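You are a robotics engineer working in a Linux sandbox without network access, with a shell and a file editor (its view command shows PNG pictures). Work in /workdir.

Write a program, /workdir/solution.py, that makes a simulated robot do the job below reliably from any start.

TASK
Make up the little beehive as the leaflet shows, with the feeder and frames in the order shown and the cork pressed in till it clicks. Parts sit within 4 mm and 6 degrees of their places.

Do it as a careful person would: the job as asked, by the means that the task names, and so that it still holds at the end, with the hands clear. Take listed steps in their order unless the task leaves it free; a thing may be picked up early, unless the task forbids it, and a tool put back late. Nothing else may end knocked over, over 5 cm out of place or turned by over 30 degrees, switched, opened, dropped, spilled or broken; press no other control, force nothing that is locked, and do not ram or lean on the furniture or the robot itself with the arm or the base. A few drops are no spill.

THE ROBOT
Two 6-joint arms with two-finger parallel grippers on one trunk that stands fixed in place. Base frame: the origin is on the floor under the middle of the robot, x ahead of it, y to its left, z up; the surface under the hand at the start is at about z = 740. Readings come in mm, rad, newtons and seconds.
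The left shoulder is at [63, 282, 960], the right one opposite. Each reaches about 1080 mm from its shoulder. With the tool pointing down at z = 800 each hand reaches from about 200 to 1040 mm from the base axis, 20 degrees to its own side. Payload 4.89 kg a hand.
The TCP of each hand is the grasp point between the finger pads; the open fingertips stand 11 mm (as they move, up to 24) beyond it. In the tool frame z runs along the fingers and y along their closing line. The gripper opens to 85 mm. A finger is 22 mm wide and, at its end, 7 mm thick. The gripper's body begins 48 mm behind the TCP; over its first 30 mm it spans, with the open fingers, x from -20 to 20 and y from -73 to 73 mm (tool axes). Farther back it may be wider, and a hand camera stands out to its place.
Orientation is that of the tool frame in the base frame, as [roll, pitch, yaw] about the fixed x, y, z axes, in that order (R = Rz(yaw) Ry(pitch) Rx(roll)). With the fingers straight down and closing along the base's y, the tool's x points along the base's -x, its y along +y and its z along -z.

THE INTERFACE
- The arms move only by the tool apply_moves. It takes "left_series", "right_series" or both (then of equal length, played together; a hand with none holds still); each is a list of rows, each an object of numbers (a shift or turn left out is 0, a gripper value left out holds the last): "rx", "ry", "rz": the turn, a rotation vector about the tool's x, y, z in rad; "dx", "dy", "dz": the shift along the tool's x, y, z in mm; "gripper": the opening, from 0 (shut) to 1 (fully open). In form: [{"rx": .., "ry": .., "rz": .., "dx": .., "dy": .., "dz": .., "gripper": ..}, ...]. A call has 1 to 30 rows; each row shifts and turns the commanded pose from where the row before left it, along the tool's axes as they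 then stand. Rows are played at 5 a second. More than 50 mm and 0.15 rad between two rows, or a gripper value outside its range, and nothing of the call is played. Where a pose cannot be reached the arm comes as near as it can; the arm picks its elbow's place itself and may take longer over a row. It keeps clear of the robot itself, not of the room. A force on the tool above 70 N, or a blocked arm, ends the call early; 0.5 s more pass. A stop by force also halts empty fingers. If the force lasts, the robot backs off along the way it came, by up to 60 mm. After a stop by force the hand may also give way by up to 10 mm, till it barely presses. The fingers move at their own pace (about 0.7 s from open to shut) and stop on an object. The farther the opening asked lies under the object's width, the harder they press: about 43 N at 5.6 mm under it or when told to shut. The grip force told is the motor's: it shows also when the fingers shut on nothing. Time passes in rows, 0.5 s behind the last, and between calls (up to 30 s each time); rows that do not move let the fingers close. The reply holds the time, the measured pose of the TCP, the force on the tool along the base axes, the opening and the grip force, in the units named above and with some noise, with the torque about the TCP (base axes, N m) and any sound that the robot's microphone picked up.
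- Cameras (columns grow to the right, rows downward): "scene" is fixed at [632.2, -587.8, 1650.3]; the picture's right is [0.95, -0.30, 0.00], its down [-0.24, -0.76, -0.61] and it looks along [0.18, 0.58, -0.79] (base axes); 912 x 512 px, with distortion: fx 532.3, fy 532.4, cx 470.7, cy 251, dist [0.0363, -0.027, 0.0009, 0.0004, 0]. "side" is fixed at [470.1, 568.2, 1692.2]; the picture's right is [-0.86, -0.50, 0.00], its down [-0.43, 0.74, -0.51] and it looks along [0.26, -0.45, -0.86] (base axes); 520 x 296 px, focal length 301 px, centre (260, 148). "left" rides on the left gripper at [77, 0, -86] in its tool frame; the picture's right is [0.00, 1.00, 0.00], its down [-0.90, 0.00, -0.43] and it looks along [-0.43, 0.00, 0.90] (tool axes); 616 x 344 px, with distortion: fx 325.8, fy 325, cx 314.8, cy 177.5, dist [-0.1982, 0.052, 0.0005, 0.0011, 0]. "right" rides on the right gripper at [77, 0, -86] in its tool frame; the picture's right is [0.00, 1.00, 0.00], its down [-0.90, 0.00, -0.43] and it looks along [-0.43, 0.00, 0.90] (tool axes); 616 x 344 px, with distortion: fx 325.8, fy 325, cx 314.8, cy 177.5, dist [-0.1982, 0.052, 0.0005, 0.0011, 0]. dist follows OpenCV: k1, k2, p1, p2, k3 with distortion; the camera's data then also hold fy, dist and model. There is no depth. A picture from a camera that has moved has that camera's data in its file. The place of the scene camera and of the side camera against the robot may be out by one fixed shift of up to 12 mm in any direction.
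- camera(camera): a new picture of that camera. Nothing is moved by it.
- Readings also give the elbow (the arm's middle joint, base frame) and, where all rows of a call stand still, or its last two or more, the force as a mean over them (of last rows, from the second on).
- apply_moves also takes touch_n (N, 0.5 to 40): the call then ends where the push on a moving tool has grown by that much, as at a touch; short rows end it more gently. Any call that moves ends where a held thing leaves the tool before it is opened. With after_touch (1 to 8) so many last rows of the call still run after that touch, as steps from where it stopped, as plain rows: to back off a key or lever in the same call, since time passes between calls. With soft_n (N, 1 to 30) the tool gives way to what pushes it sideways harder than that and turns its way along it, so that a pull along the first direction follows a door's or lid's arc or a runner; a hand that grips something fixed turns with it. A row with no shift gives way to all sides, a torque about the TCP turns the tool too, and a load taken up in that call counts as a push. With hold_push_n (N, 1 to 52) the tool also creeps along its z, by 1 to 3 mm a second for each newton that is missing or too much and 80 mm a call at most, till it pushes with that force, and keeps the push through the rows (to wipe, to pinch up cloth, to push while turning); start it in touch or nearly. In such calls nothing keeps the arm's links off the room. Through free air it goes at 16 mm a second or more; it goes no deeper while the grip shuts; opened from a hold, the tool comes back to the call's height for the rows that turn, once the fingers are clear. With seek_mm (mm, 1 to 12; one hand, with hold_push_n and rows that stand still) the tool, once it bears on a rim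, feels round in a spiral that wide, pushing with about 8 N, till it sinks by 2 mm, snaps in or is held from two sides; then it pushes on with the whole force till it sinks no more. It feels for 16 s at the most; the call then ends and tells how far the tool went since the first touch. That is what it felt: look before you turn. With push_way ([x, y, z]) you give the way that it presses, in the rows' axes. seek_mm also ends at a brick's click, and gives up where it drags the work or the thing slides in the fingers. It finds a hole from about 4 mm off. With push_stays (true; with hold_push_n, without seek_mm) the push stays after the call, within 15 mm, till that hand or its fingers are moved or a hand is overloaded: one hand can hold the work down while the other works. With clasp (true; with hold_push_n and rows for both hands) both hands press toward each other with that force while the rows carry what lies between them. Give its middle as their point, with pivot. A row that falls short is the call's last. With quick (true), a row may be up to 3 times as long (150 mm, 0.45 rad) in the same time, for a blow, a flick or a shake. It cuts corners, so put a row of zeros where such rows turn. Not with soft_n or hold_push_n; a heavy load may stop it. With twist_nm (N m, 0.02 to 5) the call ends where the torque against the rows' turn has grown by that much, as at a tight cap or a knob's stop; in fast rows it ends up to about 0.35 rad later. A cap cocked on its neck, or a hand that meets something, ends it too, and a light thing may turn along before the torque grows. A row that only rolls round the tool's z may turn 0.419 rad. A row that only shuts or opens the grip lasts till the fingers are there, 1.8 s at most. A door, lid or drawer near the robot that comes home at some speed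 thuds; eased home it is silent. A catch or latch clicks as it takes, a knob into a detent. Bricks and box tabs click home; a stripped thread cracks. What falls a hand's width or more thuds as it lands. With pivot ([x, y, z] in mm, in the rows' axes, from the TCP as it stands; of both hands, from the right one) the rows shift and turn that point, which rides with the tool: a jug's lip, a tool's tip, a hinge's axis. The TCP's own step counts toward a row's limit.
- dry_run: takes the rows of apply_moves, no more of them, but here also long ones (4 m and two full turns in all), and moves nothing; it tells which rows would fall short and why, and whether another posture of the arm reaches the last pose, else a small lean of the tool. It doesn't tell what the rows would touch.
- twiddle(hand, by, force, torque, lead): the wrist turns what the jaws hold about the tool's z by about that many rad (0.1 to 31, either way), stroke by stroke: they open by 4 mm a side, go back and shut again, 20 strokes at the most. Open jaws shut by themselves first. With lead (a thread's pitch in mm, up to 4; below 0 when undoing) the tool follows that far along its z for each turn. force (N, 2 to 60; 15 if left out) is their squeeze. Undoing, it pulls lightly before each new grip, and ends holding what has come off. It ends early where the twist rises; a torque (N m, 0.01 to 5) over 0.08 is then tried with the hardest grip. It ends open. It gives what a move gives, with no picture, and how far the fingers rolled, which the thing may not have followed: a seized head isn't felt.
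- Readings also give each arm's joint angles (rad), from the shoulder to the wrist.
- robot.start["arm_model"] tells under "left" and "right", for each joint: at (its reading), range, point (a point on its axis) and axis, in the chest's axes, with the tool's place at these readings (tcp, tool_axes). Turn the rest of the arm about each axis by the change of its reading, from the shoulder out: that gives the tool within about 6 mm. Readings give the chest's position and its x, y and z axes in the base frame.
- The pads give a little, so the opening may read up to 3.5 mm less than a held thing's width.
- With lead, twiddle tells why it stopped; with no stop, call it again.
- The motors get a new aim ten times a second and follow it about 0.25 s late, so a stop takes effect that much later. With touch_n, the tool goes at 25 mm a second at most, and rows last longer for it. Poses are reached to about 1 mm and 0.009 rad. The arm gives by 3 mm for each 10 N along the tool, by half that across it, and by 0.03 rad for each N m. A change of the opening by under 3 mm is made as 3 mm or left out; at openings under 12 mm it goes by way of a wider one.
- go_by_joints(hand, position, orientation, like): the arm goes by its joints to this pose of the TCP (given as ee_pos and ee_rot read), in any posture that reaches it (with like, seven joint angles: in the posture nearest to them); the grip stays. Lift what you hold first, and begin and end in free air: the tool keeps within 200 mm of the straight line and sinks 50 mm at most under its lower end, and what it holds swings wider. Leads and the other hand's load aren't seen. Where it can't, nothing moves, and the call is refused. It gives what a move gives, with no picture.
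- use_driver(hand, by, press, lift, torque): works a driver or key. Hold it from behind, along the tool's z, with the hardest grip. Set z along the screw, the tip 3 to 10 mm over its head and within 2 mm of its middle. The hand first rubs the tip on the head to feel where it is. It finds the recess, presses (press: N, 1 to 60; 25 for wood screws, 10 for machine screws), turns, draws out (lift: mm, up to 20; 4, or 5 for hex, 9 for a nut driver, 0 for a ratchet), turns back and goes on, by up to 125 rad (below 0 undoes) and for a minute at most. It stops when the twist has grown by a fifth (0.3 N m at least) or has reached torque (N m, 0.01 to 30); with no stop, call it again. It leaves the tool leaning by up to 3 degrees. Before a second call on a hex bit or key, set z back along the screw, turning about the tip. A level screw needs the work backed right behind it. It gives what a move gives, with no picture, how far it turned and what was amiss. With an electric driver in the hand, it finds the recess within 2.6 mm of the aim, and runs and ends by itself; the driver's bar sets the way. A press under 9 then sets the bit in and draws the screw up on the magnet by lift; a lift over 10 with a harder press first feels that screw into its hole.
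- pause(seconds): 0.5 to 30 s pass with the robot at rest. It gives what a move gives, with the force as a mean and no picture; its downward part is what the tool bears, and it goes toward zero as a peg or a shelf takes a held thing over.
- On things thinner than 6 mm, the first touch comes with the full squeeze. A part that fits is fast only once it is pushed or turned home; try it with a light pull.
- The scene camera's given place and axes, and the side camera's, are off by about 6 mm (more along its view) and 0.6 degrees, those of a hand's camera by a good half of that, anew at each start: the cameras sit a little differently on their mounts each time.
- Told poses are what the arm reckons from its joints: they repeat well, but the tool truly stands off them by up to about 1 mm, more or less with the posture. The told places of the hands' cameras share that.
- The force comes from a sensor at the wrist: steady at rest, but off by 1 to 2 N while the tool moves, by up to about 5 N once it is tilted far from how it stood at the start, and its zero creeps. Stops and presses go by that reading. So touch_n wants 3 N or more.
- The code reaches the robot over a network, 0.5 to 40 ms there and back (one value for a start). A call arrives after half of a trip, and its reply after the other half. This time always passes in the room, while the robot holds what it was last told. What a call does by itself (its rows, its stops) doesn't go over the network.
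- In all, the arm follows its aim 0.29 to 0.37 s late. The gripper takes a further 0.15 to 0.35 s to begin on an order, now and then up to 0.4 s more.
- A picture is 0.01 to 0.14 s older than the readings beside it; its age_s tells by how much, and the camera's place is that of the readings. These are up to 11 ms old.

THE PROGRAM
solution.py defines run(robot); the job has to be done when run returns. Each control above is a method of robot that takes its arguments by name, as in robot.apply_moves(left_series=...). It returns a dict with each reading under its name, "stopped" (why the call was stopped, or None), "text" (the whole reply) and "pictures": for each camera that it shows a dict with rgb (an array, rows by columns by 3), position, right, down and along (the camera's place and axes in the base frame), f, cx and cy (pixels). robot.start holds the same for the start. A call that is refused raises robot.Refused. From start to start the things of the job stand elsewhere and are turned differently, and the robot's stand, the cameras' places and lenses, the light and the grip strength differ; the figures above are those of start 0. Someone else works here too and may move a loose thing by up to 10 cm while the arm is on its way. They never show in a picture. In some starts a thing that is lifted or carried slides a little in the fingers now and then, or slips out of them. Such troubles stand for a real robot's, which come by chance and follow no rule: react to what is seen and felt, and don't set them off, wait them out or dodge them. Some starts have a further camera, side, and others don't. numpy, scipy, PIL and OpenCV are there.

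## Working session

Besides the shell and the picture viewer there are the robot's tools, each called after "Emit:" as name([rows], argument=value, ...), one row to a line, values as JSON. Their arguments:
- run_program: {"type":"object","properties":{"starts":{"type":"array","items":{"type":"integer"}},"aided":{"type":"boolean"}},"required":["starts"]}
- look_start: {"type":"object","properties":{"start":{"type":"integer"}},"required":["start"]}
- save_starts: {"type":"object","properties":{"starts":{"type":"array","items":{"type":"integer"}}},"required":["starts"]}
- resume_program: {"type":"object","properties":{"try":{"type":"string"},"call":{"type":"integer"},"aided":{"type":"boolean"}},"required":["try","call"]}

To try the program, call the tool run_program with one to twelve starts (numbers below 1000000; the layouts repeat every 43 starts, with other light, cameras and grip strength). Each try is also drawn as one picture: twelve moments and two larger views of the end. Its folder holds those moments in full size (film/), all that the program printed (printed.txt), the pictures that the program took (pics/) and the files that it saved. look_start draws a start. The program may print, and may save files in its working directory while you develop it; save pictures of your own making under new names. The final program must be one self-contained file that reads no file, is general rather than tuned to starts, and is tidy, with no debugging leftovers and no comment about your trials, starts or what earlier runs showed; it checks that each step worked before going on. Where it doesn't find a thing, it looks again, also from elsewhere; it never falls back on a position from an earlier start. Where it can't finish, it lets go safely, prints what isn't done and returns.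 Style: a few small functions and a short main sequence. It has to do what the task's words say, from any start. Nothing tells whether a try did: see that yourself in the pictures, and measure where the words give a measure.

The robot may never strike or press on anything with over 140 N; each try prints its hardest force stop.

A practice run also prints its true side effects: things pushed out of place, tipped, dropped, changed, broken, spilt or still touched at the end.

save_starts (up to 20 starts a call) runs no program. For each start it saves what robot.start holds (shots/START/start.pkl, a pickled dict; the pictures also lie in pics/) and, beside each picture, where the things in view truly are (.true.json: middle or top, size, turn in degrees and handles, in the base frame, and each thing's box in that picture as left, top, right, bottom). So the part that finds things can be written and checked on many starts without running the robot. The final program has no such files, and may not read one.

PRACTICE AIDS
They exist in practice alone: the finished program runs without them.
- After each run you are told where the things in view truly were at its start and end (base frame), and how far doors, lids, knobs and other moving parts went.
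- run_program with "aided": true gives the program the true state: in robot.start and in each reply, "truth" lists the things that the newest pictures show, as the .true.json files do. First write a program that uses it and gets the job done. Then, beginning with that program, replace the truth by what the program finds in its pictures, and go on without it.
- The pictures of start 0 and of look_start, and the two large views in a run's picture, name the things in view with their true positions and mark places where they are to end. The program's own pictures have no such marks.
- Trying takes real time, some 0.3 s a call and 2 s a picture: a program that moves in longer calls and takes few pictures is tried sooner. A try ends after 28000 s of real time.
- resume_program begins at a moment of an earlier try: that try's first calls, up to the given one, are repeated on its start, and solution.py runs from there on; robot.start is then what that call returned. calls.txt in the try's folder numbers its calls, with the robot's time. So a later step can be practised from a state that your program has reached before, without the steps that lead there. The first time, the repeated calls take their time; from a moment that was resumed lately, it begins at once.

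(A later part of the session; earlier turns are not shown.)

```bash
cd /workdir && cat src/d_arm.py src/e_see.py src/f_fit.py
```

```text
# ---------------------------------------------------------------- the arms

SIDE = {"left": 1, "right": -1}
DOWN = pose(ry=180)
PADS = pose((0, 0, 15))
CAMERA, SIGHT = np.array([77.0, 0.0, -86.0]), np.array([-0.24, 0, 0.97])
UPPER_ARM, FOREARM = 425.0, 392.0


def arm_base(hand):
    return np.array([60.0, 420.0 * SIDE[hand], 960.0])


def fingertip(opening):
    """How far the fingertips stand beyond the TCP."""
    return np.sqrt(57.15 ** 2 - (opening / 2 - 5.2) ** 2) - 32.7


@lru_cache(maxsize=None)
def gripper(opening):
    h, tip = opening / 2, fingertip(opening)
    knee = -70 - 0.2 * opening
    links = [(h + 2, tip - 38), (h + 16, tip - 38), (h + 32, tip - 46), (69, knee + 3), (66, knee - 8), (6, -80)]
    return Shape(black=[
        *mirror(1, box(11, (h, h + 7.5), (tip - 38, tip)), box(7.5, (h + 7.5, h + 14), (tip - 38, tip - 6.5)),
                along_x(18, links)),
        box(20, 40, (-100, -48)), disc(39, (-170, -98), 8), box((-56, -30), 18, (-122, -82)),
        box((38, 99), 17, (-126, -88))])


class Posture:
    """The arm's stand for a tool pose: its spare reach, wrist roll and link places."""

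    def __init__(self, hand, T):
        base, z = arm_base(hand), T[:3, 2]
        hub = T[:3, 3] - 242 * z
        away = hub - base
        self.bearing = heading(away) + SIDE[hand] * np.degrees(np.arcsin(min(1, 134 / norm(away[:2]))))
        self.ahead = np.array([np.cos(np.radians(self.bearing)), np.sin(np.radians(self.bearing)), 0])
        across = np.array([-self.ahead[1], self.ahead[0], 0])
        out = unit(np.cross(z, across))
        wrist = hub - 100 * out
        end = wrist + 134 * SIDE[hand] * across
        stretch = norm(end - base)
        self.spare = UPPER_ARM + FOREARM - stretch
        self.roll = heading([-T[:3, 0] @ out, T[:3, 1] @ out])
        self.fine = self.spare > 4 and stretch > 230 and abs(self.roll) < 169 and abs(z @ across) < 0.9
        self.strain = max(0, abs(self.roll) - 140) / 15 + max(0, abs(z @ across) - 0.7) * 15
        line = (end - base) / stretch
        along = min(UPPER_ARM, (stretch ** 2 + UPPER_ARM ** 2 - FOREARM ** 2) / (2 * stretch))
        elbow = base + along * line + np.sqrt(UPPER_ARM ** 2 - along ** 2) * np.cross(line, across)
        self.links = np.vstack([np.linspace(hub + 60 * z, hub - 25 * z, 3), np.linspace(hub, wrist - 25 * out, 4),
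                                np.linspace(wrist, end, 4), np.linspace(end, elbow, 10)])


def tool_pose(p, yaw, z=-UP):
    return shifted(swing(-UP, z) @ pose(rz=yaw) @ DOWN, p)


def rest_pose(hand):
    return tool_pose((380, 540 * SIDE[hand], 1120), 0)


def view_pose(target, distance, bearing, slant):
    """The tool pose from which the hand's camera sees the target, clear of the fingers."""
    line, T = apply(pose(ry=-slant, rz=bearing), -UP), tool_pose((0, 0, 0), bearing)
    T = swing(apply(T, unit(SIGHT)), line) @ T
    return shifted(T, target - distance * line - apply(T, CAMERA))


def tool_yaw(hand, T):
    """The tool's yaw, in the turn that the wrist's roll allows."""
    posture = Posture(hand, T)
    near = posture.bearing - posture.roll
    yaw = heading((inv(swing(-UP, T[:3, 2])) @ T @ DOWN)[:2, 0])
    return near + (yaw - near + 180) % 360 - 180


def between(hand, A, B, step=32, about=(0, 0, 0)):
    """The poses that lead smoothly from A to B, one a row. The tool's point about goes straight."""
    a, b, p, q = tool_yaw(hand, A), tool_yaw(hand, B), apply(A, about), apply(B, about)
    turn = abs(b - a) + angle(A[:3, 2], B[:3, 2])
    count = int(max((norm(q - p) + np.radians(turn) * norm(about)) / step, turn / min(5.5, step / 3))) + 1
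    shares = np.arange(1, count + 1) / count
    shares -= 0.4 * np.sin(2 * np.pi * shares) / (2 * np.pi)
    return [tool_pose((1 - t) * p + t * q, (1 - t) * a + t * b, unit((1 - t) * A[:3, 2] + t * B[:3, 2])) @ pose(np.negative(about))
            for t in shares]


def through(hand, stops, step=32, load=None):
    about = apply(inv(load.hold), load.shape.middle) if load else (0, 0, 0)
    return [T for A, B in zip(stops, stops[1:]) for T in between(hand, A, B, step, about)]


# ---------------------------------------------------------------- pictures

# Each colour as log red and log blue over green, how far these stray, and its range of log green.
COLOURS = {"pine": (0.18, -0.32, 0.05, 4.95, 6), "steel": (0.08, -0.12, 0.12, 4, 6), "red": (0.78, -0.26, 0.15, 4, 6),
           "green": (-0.33, -0.22, 0.12, 4, 6), "white": (0.05, -0.07, 0.06, 4.9, 6), "grey": (0.05, -0.07, 0.06, 4.6, 6),
           "brown": (0.34, -0.34, 0.05, 4.45, 4.9), "yellow": (0.15, -0.6, 0.08, 4.9, 6), "cork": (0.27, -0.38, 0.04, 4.85, 6),
           "comb": (0.22, -0.4, 0.15, 3, 6)}


def tint(shades):
    return shades - shades[..., 1:2]


def likeness(shades, colour, doubt):
    """From 0 to 1: how much these log colours look like the named one."""
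    red, blue, stray, dark, bright = COLOURS[colour]
    off = np.sum((tint(shades) - np.float32([red, 0, blue])) ** 2, -1) / (stray ** 2 + doubt ** 2)
    return np.exp(-0.5 * (off + ((shades[..., 1] - shades[..., 1].clip(dark, bright)) / 0.2) ** 2))


def clearness(contrast):
    return np.clip((contrast - 0.05) / 0.15, 0, 1) * (0.6 + np.minimum(contrast, 0.4))


def sample(image, pixels):
    pixels = pixels.astype(np.float32)
    return cv2.remap(image, pixels[..., 0], pixels[..., 1], cv2.INTER_LINEAR, borderValue=0)


class Thing:
    """A part or an obstacle, and where it is believed to be. While it is held, hold is the tool's pose in its frame."""

    def __init__(self, name, shape, T=None):
        self.name, self.shape, self.pose = name, shape, T
        self.leeway, self.hold, self.failed = LEVEL, None, []

    @property
    def middle(self):
        return apply(self.pose, self.shape.middle)

    @property
    def pivot(self):
        """The frame in which the thing's leeway is given: at its middle, or between the pads with z downward."""
        if self.hold is None:
            return pose(self.middle)
        pads = self.pose @ self.hold @ PADS
        return pads @ pose(ry=heading(-pads[2, 2::-2]))

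    def nudge(self, x):
        self.pose = self.pivot @ twist(x) @ inv(self.pivot) @ self.pose

    def hides(self, eye, points):
        rays, to = unit(points - eye), self.middle - eye
        near = (to @ to - np.maximum(rays @ to, 0) ** 2) < self.shape.radius ** 2
        if near.any():
            back = inv(self.pose)
            near[near] = self.shape.hides(apply(back, eye), apply(back, points[near]))
        return near


class Lens:
    """What has been learnt about a hand camera: its error on the mount and its colour cast."""

    def __init__(self):
        self.mount, self.leeway, self.cast, self.doubt = np.eye(4), MOUNT, np.zeros(3, np.float32), 0.07

    @property
    def learnt(self):
        return self.doubt < 0.07

    def nudge(self, x):
        self.mount = self.mount @ twist(x)


class View:
    """One picture of a hand camera, with the fingers masked out."""

    def __init__(self, picture, lens, tool, opening):
        self.lens, self.tool, self.told = lens, tool, np.eye(4)
        axes = np.array([picture["right"], picture["down"], picture["along"]]).T
        self.told[:3, :3], self.told[:3, 3] = Rotation.from_matrix(axes).as_matrix(), picture["position"]
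        self.focal = np.array([picture["f"], picture.get("fy", picture["f"])])
        self.centre = np.array([picture["cx"], picture["cy"]]) - 0.5
        self.distortion = picture.get("dist", np.zeros(5))
        self.image = np.log(cv2.GaussianBlur(picture["rgb"].astype(np.float32), (0, 0), 0.6) + 25)
        fingers = np.zeros(self.image.shape[:2], np.uint8)
        for solid in gripper(round(opening)).solids["black"][:6]:
            cv2.fillConvexPoly(fingers, cv2.convexHull(self.project(apply(tool, solid)).astype(np.int32)), 1)
        self.free = 1 - cv2.dilate(fingers, np.ones((9, 9))).astype(np.float32)

    @property
    def pose(self):
        return self.told @ self.lens.mount

    def project(self, points):
        q = apply(inv(self.pose), points)
        x, y = (q[..., i] / np.maximum(q[..., 2], 1) for i in (0, 1))
        k1, k2, p1, p2, k3 = self.distortion
        r = np.minimum(x * x + y * y, 3)
        bulge = 1 + r * (k1 + r * (k2 + r * k3))
        return self.centre + self.focal * np.stack([x * bulge + 2 * p1 * x * y + p2 * (r + 2 * x * x),
                                                    y * bulge + 2 * p2 * x * y + p1 * (r + 2 * y * y)], -1)

    def shows(self, points, others):
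        """The indices of the points that lie in the picture and behind none of the other things."""
        seen = np.flatnonzero(sample(self.free, self.project(points)[None])[0] > 0.99) if len(points) else []
        for other in others:
            if len(seen):
                seen = seen[~other.hides(self.pose[:3, 3], points[seen])]
        return seen

    def skin(self, thing, others):
        """The log colours that the picture has on the thing, and the colours due there."""
        points, colours = thing.shape.seen_skin(apply(inv(thing.pose), self.pose[:3, 3]), thing.pose[2, :3])
        points = apply(thing.pose, points)
        seen = self.shows(points, others)
        if not len(seen):
            return np.zeros((0, 3)), colours[:0]
        return sample(self.image, self.project(points[seen])[None])[0] - self.lens.cast, colours[seen]


class Edges:
    """A thing's edge points in one view, with the picture's contrast along their normals."""

    def __init__(self, view, thing, others, reach):
        edges = thing.shape.seen_edges(apply(inv(thing.pose), view.pose[:3, 3]))
        edges = edges[view.shows(apply(thing.pose, edges[:, 0]), others)]
        self.view, self.thing, self.reach, self.count = view, thing, reach, len(edges)
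        if not self.count:
            return
        points = apply(thing.pose, edges[:, 0])
        pixels = view.project(points)
        along = unit(view.project(apply(thing.pose, edges[:, 0] + edges[:, 1])) - pixels)
        normal = along[:, ::-1] * (1, -1)
        self.steps = np.arange(-reach - 1, reach + 1.1, 0.5)
        line = pixels[:, None] + normal[:, None] * self.steps[:, None]
        light = np.exp(sum(sample(view.image, line + k * along[:, None]) for k in (-1.5, 0, 1.5)) / 3)
        free, brightest = sample(view.free, line) > 0.99, cv2.dilate(light, np.ones((1, 11)))[:, 2:-2]
        self.contrast = 1.2 * norm((light[:, 4:] - light[:, :-4]) / brightest, axis=2) * (free[:, 4:] & free[:, :-4])
        self.steps = self.steps[2:-2]
        pull = np.stack([np.sum(normal * (view.project(points + 0.1 * e) - pixels), 1) for e in np.eye(3)], 1) / 0.1
        self.by_thing = self.rates(thing.pivot, points, pull)
        self.by_mount = -self.rates(view.pose, points, pull)

    @staticmethod
    def rates(frame, points, pull):
        """How many pixels each edge point moves for a twist in the frame."""
        pull = pull @ frame[:3, :3]
        return np.c_[pull, np.cross(apply(inv(frame), points), pull)]

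    def peaks(self):
        """How far off each point the likeliest edge lies, and how clear that edge is."""
        a, b, c = self.contrast[:, :-2], self.contrast[:, 1:-1], self.contrast[:, 2:]
        offsets = self.steps[1:-1] + 0.25 * np.clip((a - c) / (a - 2 * b + c - 1e-6), -1, 1)
        clear = clearness(b) * (b >= a) * (b > c) * (a * c > 0)
        best = np.arange(self.count), (clear * np.exp(-(offsets / self.reach) ** 2)).argmax(1)
        return offsets[best], clear[best]


# ---------------------------------------------------------------- fitting models to pictures

def leeway(shift, height, tilt, turn):
    """How far a pose may be off, as the spread of a twist."""
    return np.r_[shift, shift, height, np.radians([tilt, tilt, turn])]


LEVEL = leeway(12, 0.02, 0.01, 6)
SNUG = leeway(2, 0.02, 0.01, 1)
LOOSE = leeway(10, 6, 5, 6)
MOUNT = leeway(3, 4, 0.5, 0.5)
FIRM = np.r_[0.15, 0.6, 0.05, np.radians([0.05, 0.05, 0.6])]
SLID = np.r_[0.3, 0.6, 4, np.radians([1.5, 4, 1.5])]


def edges_of(things, views, scene, reach):
    found = (Edges(view, thing, [other for other in scene if other is not thing], reach)
             for thing in things for view in views)
    return [edges for edges in found if edges.count]


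def adjust(things, views, scene, reaches, lenses=()):
    """Moves the things, and the given cameras on their mounts, till the models' edges lie on the pictures'."""
    unknowns = [*things, *lenses]
    spread = np.concatenate([u.leeway for u in unknowns])
    moved = np.concatenate([np.zeros(6) for _ in things] + [untwist(lens.mount) for lens in lenses])
    for reach in reaches:
        rates, offsets, clear = [np.zeros((0, len(spread)))], [[]], [[]]
        for edges in edges_of(things, views, scene, reach):
            rates.append(np.hstack([edges.by_thing * (u is edges.thing) + edges.by_mount * (u is edges.view.lens)
                                    for u in unknowns]))
            for column, values in zip((offsets, clear), edges.peaks()):
                column.append(values)
        rates, offsets, clear = map(np.concatenate, (rates, offsets, clear))
        step = np.zeros(len(spread))
        for _ in range(5):
            weighted = rates.T * clear / (1 + (3 * (offsets - rates @ step) / reach) ** 2)
            step = np.linalg.solve(weighted @ rates + np.diag(4 / spread ** 2), weighted @ offsets - 4 * moved / spread ** 2)
        moved += step
        for unknown, x in zip(unknowns, step.reshape(-1, 6)):
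            unknown.nudge(x)


def lock_on(thing, views, scene, reach=14):
    """Moves the thing, within its leeway, to where most of its edges meet edges of the pictures."""
    found = edges_of([thing], views, scene, reach)
    if not found:
        return
    every = sum(edges.count for edges in found) // 700 + 1
    rates = np.vstack([edges.by_thing for edges in found])[::every]
    clear = clearness(np.vstack([edges.contrast for edges in found])[::every])
    clear = np.pad(np.maximum(clear - clear.mean(1, keepdims=True), 0), ((0, 0), (1, 1)))
    best, chance = np.zeros((1, 6)), np.random.default_rng(0)
    for share in (1, 0.5, 0.3, 0.15, 0.08):
        trials = np.vstack([best, best[chance.integers(len(best), size=1200)]
                            + share * thing.leeway * chance.normal(size=(1200, 6))])
        cells = (2 * (rates @ trials.T + reach) + 1.5).clip(0, clear.shape[1] - 1).astype(int)
        scores = np.take_along_axis(clear, cells, 1).mean(0) - 0.002 * np.sum((trials / thing.leeway) ** 2, 1)
        best = trials[np.argsort(-scores)[:int(8 + 40 * share)]]
    thing.nudge(best[0])


def agreement(thing, views, scene):
    """From 0 to 1: how well the pictures bear out the thing's edges and colours where it is believed to be."""
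    hits, likes = [np.zeros(8)], [np.zeros(2)]
    for edges in edges_of([thing], views, scene, 3):
        offsets, clear = edges.peaks()
        hits.append(clear * np.exp(-(offsets / 1.3) ** 2))
        shades, colours = edges.view.skin(thing, [other for other in scene if other is not thing])
        likes += [likeness(shades[colours == c], c, edges.view.lens.doubt) for c in set(colours)]
    shaded = 1 if thing.hold is not None else 0.3 * (thing.name == "hive")
    return np.sqrt(np.concatenate(hits).mean() * max(np.concatenate(likes).mean(), shaded))


class Maps:
    """The pictures laid onto level planes: how edges run there and which colours show."""
    CELL = 4.0

    def __init__(self, views, low, high):
        self.views, self.layers = views, {}
        self.grid = np.mgrid[low[0]:high[0]:self.CELL, low[1]:high[1]:self.CELL].transpose(1, 2, 0)

    def layer(self, height, colour):
        if (height, colour) not in self.layers:
            total, weight = 0, 0.3
            for view in self.views:
                pixels = view.project(np.dstack([self.grid, np.full(self.grid.shape[:2], height)]))
                shades = cv2.GaussianBlur(sample(view.image, pixels), (3, 3), 0.6) - view.lens.cast
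                seen = cv2.erode(np.floor(sample(view.free, pixels)), np.ones((5, 5)))
                dx, dy = np.gradient(shades, axis=(0, 1))
                run = np.stack([dx * dx - dy * dy, 2 * dx * dy]).sum(3) / (np.sum(dx * dx + dy * dy, 2) + 0.02)
                total = total + seen * np.stack([*run, likeness(shades, colour, view.lens.doubt)])
                weight = weight + seen
            self.layers[height, colour] = [cv2.GaussianBlur(m, (3, 3), 0.7) for m in total / weight]
        return self.layers[height, colour]

    def search(self, shape, stance, turns, count):
        """The likeliest poses of a shape that stands so, but anywhere and turned by any of these."""
        eye = apply(inv(stance), 1e4 * UP)
        edges, (skin, colours) = shape.seen_edges(eye), shape.seen_skin(eye, stance[2, :3])
        colour = max(set(colours), key=list(colours).count)
        points, runs = apply(stance, edges[:, 0]), edges[:, 1] @ stance[:3, :3].T
        levels = np.where(abs(runs[:, 2]) < 0.1, points[:, 2].round(), np.nan)
        heights = sorted(set(levels[levels > 0]), key=lambda h: -np.sum(levels == h))[:3]
        pick = np.flatnonzero(np.isin(levels, heights))
        pick = pick[::len(pick) // 70 + 1]
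        skin = apply(stance, skin[colours == colour][::len(skin) // 30 + 1])
        pad, size = int(2 * shape.radius / self.CELL), self.grid.shape[:2]
        layers = {h: np.pad(self.layer(h, colour), ((0, 0), (pad, pad), (pad, pad))) for h in heights}

        def shifted_layer(point):
            i, j = (point[:2] / self.CELL).round().astype(int) + pad
            return layers[min(heights, key=lambda h: abs(h - point[2]))][:, i:i + size[0], j:j + size[1]]

        peaks = []
        for turn in turns:
            R = pose(rz=turn)
            across = 2 * np.radians(turn + 90) + 2 * np.arctan2(runs[pick, 1], runs[pick, 0])
            lined = sum(cv2.addWeighted(m[0], np.cos(a), m[1], np.sin(a), 0)
                        for m, a in zip(map(shifted_layer, apply(R, points[pick])), across)) / len(pick)
            score = lined * sum(shifted_layer(p)[2] for p in apply(R, skin)) / len(skin)
            cells = np.argwhere((score == cv2.dilate(score, np.ones((7, 7)))) & (score > 0.3 * score.max()))
            peaks += [(score[i, j], *self.grid[i, j], turn) for i, j in cells]
        best = []
        for peak in sorted(peaks, reverse=True):
            if len(best) < count and all(np.abs(np.subtract(peak, b)[1:]).max() > 14 for b in best):
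                best.append(peak)
        return [pose((x, y, 0), rz=turn) @ stance for _, x, y, turn in best]


@lru_cache(maxsize=None)
def stances(shape):
    """The poses in which a shape rests on the table's origin: upright, on each of its four sides, and upside down."""
    planes = ConvexHull(shape.corners - shape.middle).equations
    sides = [planes[np.argmax(planes[:, axis] * sign / -planes[:, 3]), :3] for axis in (0, 1) for sign in (1, -1)]
    turned = [T @ pose(-shape.middle) for T in (np.eye(4), *(swing(side, -UP) for side in sides), pose(rx=180))]
    return [shifted(T, (TABLE - lowest(shape, T)) * UP) for T in turned]


def lowest(shape, T):
    return apply(T, shape.corners)[:, 2].min()


def gap(shape, T, things):
    """About how far a shape at this pose keeps from the things."""
    least = 30.0
    for thing in things:
        if norm(apply(T, shape.middle) - thing.middle) < shape.radius + thing.shape.radius + least:
            relative = inv(thing.pose) @ T
            least = thing.shape.nearest(apply(relative, shape.points), least)
            least = shape.nearest(apply(inv(relative), thing.shape.points), least)
    return least


def best_fit(thing, guesses, views, others, spread, reach=14):
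    """Fits the thing from each guess, with this leeway. Gives the best agreement and its pose."""
    best, trial = (0, None), copy(thing)
    trial.leeway = spread
    for trial.pose in guesses:
        lock_on(trial, views, others, reach)
        adjust([trial], views, others, (min(reach // 3, 8), 3))
        score = agreement(trial, views, others)
        if score > best[0] and min(gap(trial.shape, trial.pose, others), lowest(trial.shape, trial.pose) - TABLE) > -4:
            best = score, trial.pose
    return best


def likelier(plain, other, margin=0.06):
    """Of two fits the plain one, unless the other is clearly better."""
    return other if other[0] > plain[0] + margin else plain


def resting_fit(thing, guesses, views, others, reach=14):
    """The best fit at a guess's height and tilt, unless a part clearly lies otherwise."""
    level = best_fit(thing, guesses, views, others, LEVEL, reach)
    if thing.shape not in GRASPS or level[0] > 0.8 or not all(view.lens.learnt for view in views):
        return level
    return likelier(level, best_fit(thing, guesses + [level[1]] * (level[1] is not None), views, others, LOOSE, reach))
```

```bash
cd /workdir && cat src/g_plan.py
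```

```text
# ---------------------------------------------------------------- grasps

class Grasp:
    """A pinch on a part. hold is the tool's pose in the part's frame; a rough one only serves to move it aside."""

    def __init__(self, hold, width, play, cost, rough):
        self.hold, self.width, self.cost, self.rough = hold, width, cost, rough
        self.openings = width + 2 * play, width + play + 2, width + 4

    def at(self, hold):
        """The same pinch after the part has shifted in the fingers."""
        moved = copy(self)
        moved.hold, moved.openings = hold, list(self.openings)
        return moved


def pinches(point, axes, width, play, shifts, leans, rolls=(0,), cost=0, rough=False):
    """Pinches whose fingertips reach down to the point. axes is the tool's turn; shifts along its x have costs."""
    for flip, (shift, dearer), lean, roll in product((0, 180), shifts.items(), leans, rolls):
        back = 11 * abs(np.sin(np.radians(lean))) + (width / 2 + 8) * abs(np.sin(np.radians(roll)))
        hold = (shifted(axes, point) @ pose(rz=flip) @ pose((shift + lean / 14, 0, -back), rx=roll) @ pose(ry=lean)
                @ pose((0, 0, -fingertip(width))))
        yield Grasp(hold, width + round(abs(roll) / 6), play, cost + dearer + (lean / 20) ** 2 + abs(roll) / 3,
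                    rough or roll != 0)


def both_ways(*angles):
    return [0, *angles, *(-a for a in angles)]


def rim_pinches(middle, axes, half, width, depth, cost):
    """Rough pinches on the four edges of a plate, whose half sizes are given along the x and z of axes."""
    for turn in range(0, 360, 90):
        (along, out), side = half[::-1] if turn % 180 else half, axes @ pose(ry=turn)
        shifts = {0: 0, along - 20: 1, 20 - along: 1}
        yield from pinches(middle + (depth - out) * side[:3, 2], side, width, 7, shifts, both_ways(15, 30, 45),
                           cost=cost, rough=True)


def round_pinches(height, width, leans, **more):
    return [g for turn in range(0, 180, 15)
            for g in pinches((0, 0, height), pose(rz=turn) @ DOWN, width, 9, {0: 0}, leans, **more)]


def cork_pinches():
    """Across the head from above or from any side, and from end to end."""
    found = round_pinches(14.5, 32, both_ways(12, 24))
    for lean, depth in product(range(-165, 181, 15), (9, 4)):
        sides = [(pose(rz=turn) @ DOWN, 32, abs(lean) / 15) for turn in range(0, 180, 15)] + [(pose(rx=90), 26, 6)]
        for axes, width, cost in sides:
            axes = axes @ pose(ry=lean)
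            found += pinches(CORK.middle + depth * axes[:3, 2], axes, width, 9, {0: 0}, [0], cost=min(cost, 6) + 4 / depth, rough=True)
    return found


def bar_pinches():
    """From above; and from the other three sides, by which the bar can be turned over its end."""
    found = [*pinches((0, 0, 2.5), DOWN, 14, 8, {40: 0, 62: 1, 0: 3, -40: 3, -62: 4, 84: 4, -84: 5},
                      both_ways(8, 16, 24, 36, 48), both_ways(12, 20, 26))]
    for turn, width in ((90, 16), (180, 14), (270, 16)):
        side = pose(rx=turn) @ DOWN
        found += pinches(BAR.middle + 5 * side[:3, 2], side, width, 8, {40: 0, -40: 0, 70: 1, -70: 1},
                         both_ways(16, 32, 48), both_ways(14, 24), cost=2, rough=True)
    return found


def frame_pinches():
    """By the top bar or another edge; where the frame lies flat, by a lug or through the feeder's window."""
    across, bar = pose(rz=90) @ DOWN, np.array([0, 0, -5])
    found = [*pinches((0, 0, -11), across, 20, 7, {14: 0, 0: 1, -14: 2, 34: 3, -34: 4}, both_ways(10, 20, 30, 40)),
             *rim_pinches((0, 0, -48), across, (60, 48), 20, 18, 5)]
    for roll in both_ways(16, 24, 32, 40, 48)[1:]:
        slant = across @ pose(rx=roll)
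        found += pinches(bar + 9 * slant[:3, 2], slant, 22, 7, {0: 0, 30: 1, -30: 1}, both_ways(15, 30),
                         cost=4 + abs(roll) / 6, rough=True)
    for side in (1, -1):
        flat = pose(ry=-90 * side) @ pose(rz=90)
        found += pinches(bar + (-7.5 * side, 0, 0), flat, 10, 9, {73: 0, -73: 0}, both_ways(12, 24, 36),
                         both_ways(10, 20), rough=True)
        found += pinches(bar + (4 * side, 0, 0), flat, 10, 4, {0: 2, 30: 3, -30: 3}, [0], rough=True)
        found += pinches((5 * side, 0, -60.2), flat, 68, 4, {0: 2, 30: 3, -30: 3}, both_ways(10, 20), rough=True)
    return found


def wall_pinches(x, y, z, width):
    """Rough pinches on the rims of four walls, which stand so far from the middle and span these heights."""
    return [g for turn, out, along in ((0, y, x), (90, x, y), (180, y, x), (270, x, y))
            for g in rim_pinches(apply(pose(rz=turn), (0, out, np.mean(z))), pose(rz=turn), (along - 20, np.ptp(z) / 2), width, 28, 4)]


GRASPS = {
    BAR: bar_pinches(),
    BODY: [*(g for y in (75, -75) for g in pinches((0, y, 83), DOWN, 14, 10, {0: 0}, both_ways(10, 20, 30))),
           *wall_pinches(110, 75, (0, 115), 14)],
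    CROWN: [*round_pinches(8, 44, both_ways(12, 24)), *round_pinches(8, 44, (36, -36, 48, -48), rough=True),
            *rim_pinches((0, 0, 10), pose(rx=90), (117, 82), 20, 24, 4)],
    CORK: cork_pinches(),
    ROOF: [*pinches((0, 0, 67), DOWN, 18, 9, {0: 0}, both_ways(10, 20, 30)),
           *pinches((0, 0, 67), DOWN, 18, 9, {0: 0, 30: 3, -30: 3}, both_ways(15, 30, 45), cost=2, rough=True),
           *wall_pinches(125, 90.5, (0, 34), 6)],
    **dict.fromkeys(FRAMES, frame_pinches())}


@lru_cache(maxsize=None)
def openings(shape, grasp):
    """Those openings of a grasp at which the fingers stand clear of the part itself."""
    itself = [Thing("", shape, np.eye(4))]
    return [w for w in grasp.openings if gap(gripper(w), grasp.hold, itself) > 0.8]


@lru_cache(maxsize=None)
def grasps_for(shape, stance):
    """The grasps with which a shape can be set on the table in the stance of this number, the handiest first."""
    T = stances(shape)[stance]
    return [g for g in sorted(GRASPS[shape], key=lambda g: g.cost) if apply(T @ g.hold, (0, 0, -267))[2] > TABLE + 56
            and lowest(gripper(g.width + 4), T @ g.hold) > TABLE + 0.5 and openings(shape, g)]


# ---------------------------------------------------------------- room and routes

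BACK = pose((0, 0, -34))


def room(hand, T, opening, things):
    """How far the gripper and the arm keep from the table and the things; negative also out of reach."""
    shape = gripper(round(opening))
    if lowest(shape, T) < TABLE or not (posture := Posture(hand, T)).fine:
        return -1
    links = [thing.shape.nearest(apply(inv(thing.pose), posture.links), 90) for thing in things]
    least = min(min([posture.links[:, 2].min() - TABLE, *links]) - 55, lowest(shape, T) - TABLE)
    return min(least, gap(shape, T, things)) if least > 0 else least


def headway(shape, T, things):
    """The straight move, upward if that can be, which brings a shape clear from this pose; None if it is pinned."""
    def clear(way):
        for far in range(8, 170, 8):
            space = gap(shape, shifted(T, far * way), things)
            if space < least:
                return None
            if far > 160 or far > 20 and space > 14 and all(
                    gap(shape, shifted(T, far * way + rise * UP), things) > 4 for rise in range(20, 170, 20)):
                return far * way

    own = [axis * np.sign(axis[2]) for axis in T[:3, :3].T if 0.3 < abs(axis[2]) < 0.99]
    slanted = [apply(pose(ry=slant, rz=turn), UP) for slant in (25, 50, 80) for turn in range(0, 360, 45)]
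    least = min(-2.5, max(-5, gap(shape, T, things) - 0.5))
    return next((lift for way in (UP, *own, *slanted) if (lift := clear(way)) is not None), None)


class Site:
    """A pose where a part is to be taken or left, among the other things."""

    def __init__(self, shape, T, others):
        self.shape, self.pose, self.others, self.costs = shape, T, others, {}

    @cached_property
    def lift(self):
        return headway(self.shape, self.pose, self.others)

    def opening(self, hand, grasp):
        """The opening with which the hand best comes here or leaves, and the room that it then has."""
        T = self.pose @ grasp.hold
        widths = openings(self.shape, grasp) if isinstance(grasp.openings, tuple) else grasp.openings
        options = [(w, min(room(hand, U, w, self.others) for U in (T, T @ BACK))) for w in widths]
        return max(options, key=lambda option: min(option[1], 2) + 0.01 * option[0], default=(0, -1))

    def cost(self, hand, grasp):
        """How awkward the grasp is here; infinite if there is no reach or no room for it."""
        if (hand, grasp) not in self.costs:
            T, cost = self.pose @ grasp.hold, np.inf
            if room(hand, T, grasp.width, self.others) > 0 and self.lift is not None:
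                top, space = shifted(T, self.lift), self.opening(hand, grasp)[1]
                if space > 0 and min(room(hand, U, grasp.width, self.others) for U in (top, (T + top) / 2)) > 1:
                    cost = 4 / (space + 1) + 12 / Posture(hand, top).spare + Posture(hand, T).strain
            self.costs[hand, grasp] = cost
        return self.costs[hand, grasp]


def outline(shape, T):
    return cv2.convexHull(apply(T, shape.corners)[:, :2].astype(np.float32))[:, 0]


def work_area(things):
    """The outline of the table that the parts take up, and of a strip at either side."""
    corners = np.vstack([outline(thing.shape, thing.pose) for thing in things if thing.shape is not LEAFLET])
    return cv2.convexHull(np.float32([*(corners + (0, 120)), *(corners - (0, 120))]))[:, 0]


def spare_sites(shape, stance, area, things):
    """Free places within the area of the table, the roomy ones near the robot first."""
    low = area.min(0) - 200
    free = np.zeros((np.ptp(area, axis=0)[::-1].astype(int) + 400) // 4, np.uint8)
    for corners, value in [(area, 1), *((outline(thing.shape, thing.pose), 0) for thing in things)]:
        cv2.fillConvexPoly(free, ((corners - low) / 4).round().astype(np.int32), value)
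    space = 4 * cv2.distanceTransform(free, cv2.DIST_L2, 3).T
    spots = np.mgrid[50:len(space) - 50:6, 50:len(space.T) - 50:6].reshape(2, -1).T
    places = []
    for turn in range(0, 360, 15):
        cells = spots[:, None] + (apply(pose(rz=turn) @ stance, shape.points[::4])[:, :2] / 4).round().astype(int)
        for (x, y), least in zip(low + 4 * spots, space[cells[..., 0], cells[..., 1]].min(1)):
            if least > 14:
                places.append((x + abs(y) / 2 - 4 * min(least, 50), pose((x, y, 0), rz=turn) @ stance))
    return [Site(shape, T, things) for _, T in sorted(places, key=lambda place: place[0])]


def climb(hand, T, height, inward):
    """Poses from T up by the height, drawn toward the shoulder by so much and as far as the reach demands."""
    poses, way, drawn = [T], unit((arm_base(hand) - T[:3, 3]) * (1, 1, 0)), 0
    for rise in np.linspace(0, height, 5)[1:] if height > 1 else ():
        while drawn < 250 and Posture(hand, shifted(T, rise * UP + drawn * way)).spare < 10:
            drawn += 8
        poses.append(shifted(T, rise * UP + drawn * way))
    return poses[::1 if drawn else 4] + [shifted(poses[-1], inward * way)] * (inward > 0)


def skyline(things):
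    """A function that tells how high the table and the things on it reach, near each of some points."""
    def cells(points):
        return tuple((points[:, :2] / 4 + (0, 300)).clip(0, 599).astype(int).T)

    tops, points = np.full((600, 600), TABLE), np.vstack([apply(thing.pose, thing.shape.points) for thing in things])
    np.maximum.at(tops, cells(points), points[:, 2])
    tops = cv2.dilate(tops, cv2.getStructuringElement(cv2.MORPH_ELLIPSE, (13, 13)))
    return lambda points: tops[cells(points)]


def route(hand, A, B, opening, things, load=None, above=0):
    """The stops on a clear way from A to above B, and those from there down to B.

    An empty hand passes over all parts. A load goes only as high as it must, so that it cannot fall far.
    """
    hanging = np.vstack([gripper(round(opening)).points, *([apply(inv(load.hold), load.shape.points)] if load else [])])
    ceiling = TABLE if load else max(apply(t.pose, t.shape.corners)[:, 2].max() for t in things if t.shape is not LEAFLET)
    tops = skyline([thing for thing in things if thing.shape is not LEAFLET])

    def need(T):
        points = apply(T, hanging)
        return T[2, 3] + 25 + np.max(np.maximum(tops(points), ceiling) - points[:, 2])

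    def space(T):
        return min(room(hand, T, opening, things), gap(load.shape, T @ inv(load.hold), things) if load else 30)

    tightest = min(space(A), space(B)) - 0.8
    for least, (extra, inward) in product((4, 0.5), sorted(product((0, 40, 100, 180), (0, 50, 120, 220)), key=sum)):
        ends = [climb(hand, T, 0, inward)[-1] for T in (A, B)]
        line = [ends[0], *through(hand, ends, 20, load)]
        needs, rows = np.array([need(T) for T in line]) + extra, np.arange(len(line))
        first = np.maximum.accumulate(needs.clip(A[2, 3]))
        last = np.maximum.accumulate(needs.clip(B[2, 3] + above)[::-1])[::-1]
        k = np.argmin(first * rows + last * rows[::-1]) if load else None
        heights = (first[k], last[k]) if load else (max(needs), max(*needs, B[2, 3] + above))
        stair = [shifted(line[k], (h - line[k][2, 3]) * UP) for h in heights] if load else []
        up, down = (climb(hand, T, h - T[2, 3], inward) for T, h in zip((A, B), heights))
        if all(Posture(hand, T).spare > 0 and space(T) > min(least, tightest)
               for T in through(hand, up + stair + down[::-1], 24, load)):
            return up[1:] + stair + down[-1:], down[-2::-1]
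    return None


# ---------------------------------------------------------------- choosing the next move

class Job(NamedTuple):
    """One pick and place, or one drag. targets() gives the sites that would do; a final job ends in the hive."""
    part: Thing
    hand: str
    grasp: Grasp
    source: Site
    targets: Callable
    final: bool
    cost: float

    def has_way(self):
        """Whether the hand can get to the part, and with it to one of the first targets."""
        load, start = copy(self.part), self.source.pose @ self.grasp.hold
        load.pose, load.hold, others = self.source.pose, self.grasp.hold, self.source.others
        return route(self.hand, rest_pose(self.hand), start @ BACK, self.grasp.openings[0], [*others, load]) and any(
            route(self.hand, shifted(start, self.source.lift), shifted(site.pose, site.lift) @ load.hold, self.grasp.width, others, load)
            for site in islice(self.targets(), 4))


def cheapest(jobs):
    return min(filter(None, jobs), key=lambda job: job.cost, default=None)


def presses(part):
    """Ways to bear on the part's upper side with the shut fingertips, near its middle first."""
    points, normals = part.shape.skin.transpose(1, 0, 2)
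    points = apply(part.pose, points[normals @ part.pose[2, :3] > 0.7])
    spots = points[np.argsort(norm((points - part.middle)[:, :2], axis=1))][:72:8]
    for lean, spot, bearing, yaw in product((0, 20, 35, 50), spots, range(0, 360, 45), range(0, 360, 90)):
        T = tool_pose(spot, bearing + yaw, apply(pose(ry=-lean, rz=bearing), -UP)) @ pose((0, 0, -fingertip(0)))
        yield Grasp(inv(part.pose) @ shifted(T, (spot[2] + 4 - lowest(gripper(0), T)) * UP), 0, 0, lean / 20, True)


class Planner:
    """The ways of one part among the other things, toward one of its goals."""

    def __init__(self, part, things, area, goals=()):
        self.part, self.others, self.area = part, [thing for thing in things if thing is not part], area
        self.source, self.goals = self.site(part.pose), [self.site(T) for T in goals]
        self.spares, self.leads_on = lru_cache(None)(self.spares), lru_cache(None)(self.leads_on)

    def site(self, T, *more):
        return Site(self.part.shape, T, [*self.others, *more])

    def spares(self, stance):
        return spare_sites(self.part.shape, stances(self.part.shape)[stance], self.area, self.others)[:1500]

    def picks(self, source, grasps):
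        """The ways to take the part at the source, as (cost, hand, grasp), in the order of the grasps."""
        ways = ((grasp.cost + source.cost(hand, grasp) + 3 * self.part.failed.count((hand, grasp)), hand, grasp)
                for grasp in grasps for hand in SIDE)
        return (way for way in ways if way[0] < np.inf)

    def handiness(self, source, stance=0):
        """The cost of the handiest way to take the part at the source, if it is to be set down in this stance."""
        return min((way[0] for way in islice(self.picks(source, grasps_for(self.part.shape, stance)), 12)), default=np.inf)

    def direct(self, source):
        """The handiest job that takes the part straight to a goal."""
        best, grasps = None, [g for g in grasps_for(self.part.shape, 0) if not g.rough]
        for cost, hand, grasp in self.picks(source, grasps) if upright(source.pose) else ():
            if best and grasp.cost > best.cost - 1:
                break
            order = sorted(self.goals, key=lambda goal: goal.cost(hand, grasp))
            if (cost := cost + order[0].cost(hand, grasp)) < np.inf:
                best = cheapest([best, Job(self.part, hand, grasp, source, order.copy, True, cost)])
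        return best

    def aside(self, source, stance, helps=None):
        """A job that sets the part in this stance on a spare place that helps; by default, one that leads on."""
        helps = lru_cache(None)(helps or partial(self.leads_on, stance=stance))
        ways = islice(self.picks(source, grasps_for(self.part.shape, stance)), 30)
        for cost, hand, grasp in sorted(ways, key=lambda way: way[0])[:8]:
            def targets(hand=hand, grasp=grasp):
                return filter(helps, islice((site for site in self.spares(stance) if site.cost(hand, grasp) < 3), 0, 150, 5))
            job = Job(self.part, hand, grasp, source, targets, False, cost + 4 + 8 * bool(stance))
            if next(targets(), None) and job.has_way():
                return job
        return None

    def leads_on(self, spare, stance):
        """Whether from this spare place there is an easy way to a goal, or to a stance that is nearer to upright."""
        jobs = (self.aside(spare, better) for better in range(1 if stance < 3 else 3)) if stance else [self.direct(spare)]
        return any(job and job.cost < (22 if stance else 8) for job in jobs)

    def drag(self):
        """A job that slides the part over the table to where it can be taken."""
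        shape, start = self.part.shape, self.part.pose
        least, slides = min(2, gap(shape, start, self.others) - 1), []
        for far, turn in product((40, 80, 130, 190), range(0, 360, 30)) if lowest(shape, start) < TABLE + 3 else ():
            sites = [self.site(shifted(start, apply(pose(rz=turn), (d, 0, 0)))) for d in np.linspace(8, far, far // 15)]
            inside = cv2.pointPolygonTest(self.area, apply(sites[-1].pose, shape.middle)[:2].tolist(), True) > 30
            if inside and all(gap(shape, site.pose, self.others) > least for site in sites):
                slides += [sites] * any(self.handiness(sites[-1], stance) < 12 for stance in range(3))
        for cost, hand, grasp in islice(self.picks(self.source, presses(self.part) if slides else ()), 200):
            for sites in slides:
                if all(room(hand, site.pose @ grasp.hold, 0, self.others) > 3 for site in sites):
                    return Job(self.part, hand, grasp, self.source, sites[-1:].copy, False, cost + 24)
        return None

    def best(self):
        """The part's way to a goal; else to a place and a stance from which that way is shorter."""
        if all(goal.lift is None for goal in self.goals):
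            return None
        job = self.direct(self.source)
        for stance in range(1 if upright(self.part.pose) else 5):
            if not job or job.cost > (20 if stance else 9):
                job = cheapest([job, self.aside(self.source, stance)])
        return job if job and job.cost < 28 else cheapest([job, self.drag()])


def next_job(part, goals, things, loose, area):
    """The part's own job, unless that is much easier once another part has been moved out of its way."""
    job = Planner(part, things, area, goals).best()
    near = sorted(loose, key=lambda other: min(norm(other.middle - T[:3, 3]) for T in (part.pose, goals[0])) - other.shape.radius)
    for other in [other for other in near if other is not part][:4] if not job or job.cost > 22 else ():
        planner = Planner(part, [thing for thing in things if thing is not other], area, goals)
        freed = planner.best()
        if freed and (not job or freed.cost < job.cost - 8):
            def away(spare):
                moved, way = Thing("", other.shape, spare.pose), (freed.hand, freed.grasp)
                return all(planner.site(site.pose, moved).cost(*way) < site.cost(*way) + 1
                           for site in (freed.source, next(iter(freed.targets()))))
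            mover = Planner(other, things, area)
            for stance in range(1 if upright(other.pose) else 5):
                if clearing := mover.aside(mover.source, stance, away):
                    return clearing
    return job


def early_job(bulk, things, loose, area):
    """A job that fetches a small part while that is still easy, if the bulk of the grown hive would hem it in."""
    for planner in (Planner(part, things, area) for part in loose if part.shape in (CORK, FEEDER)):
        def later(site):
            return planner.handiness(planner.site(site.pose, bulk))
        if later(planner.source) > planner.handiness(planner.source) + 4:
            if job := planner.aside(planner.source, 0, lambda spare: later(spare) < 3):
                return job
    return None
```

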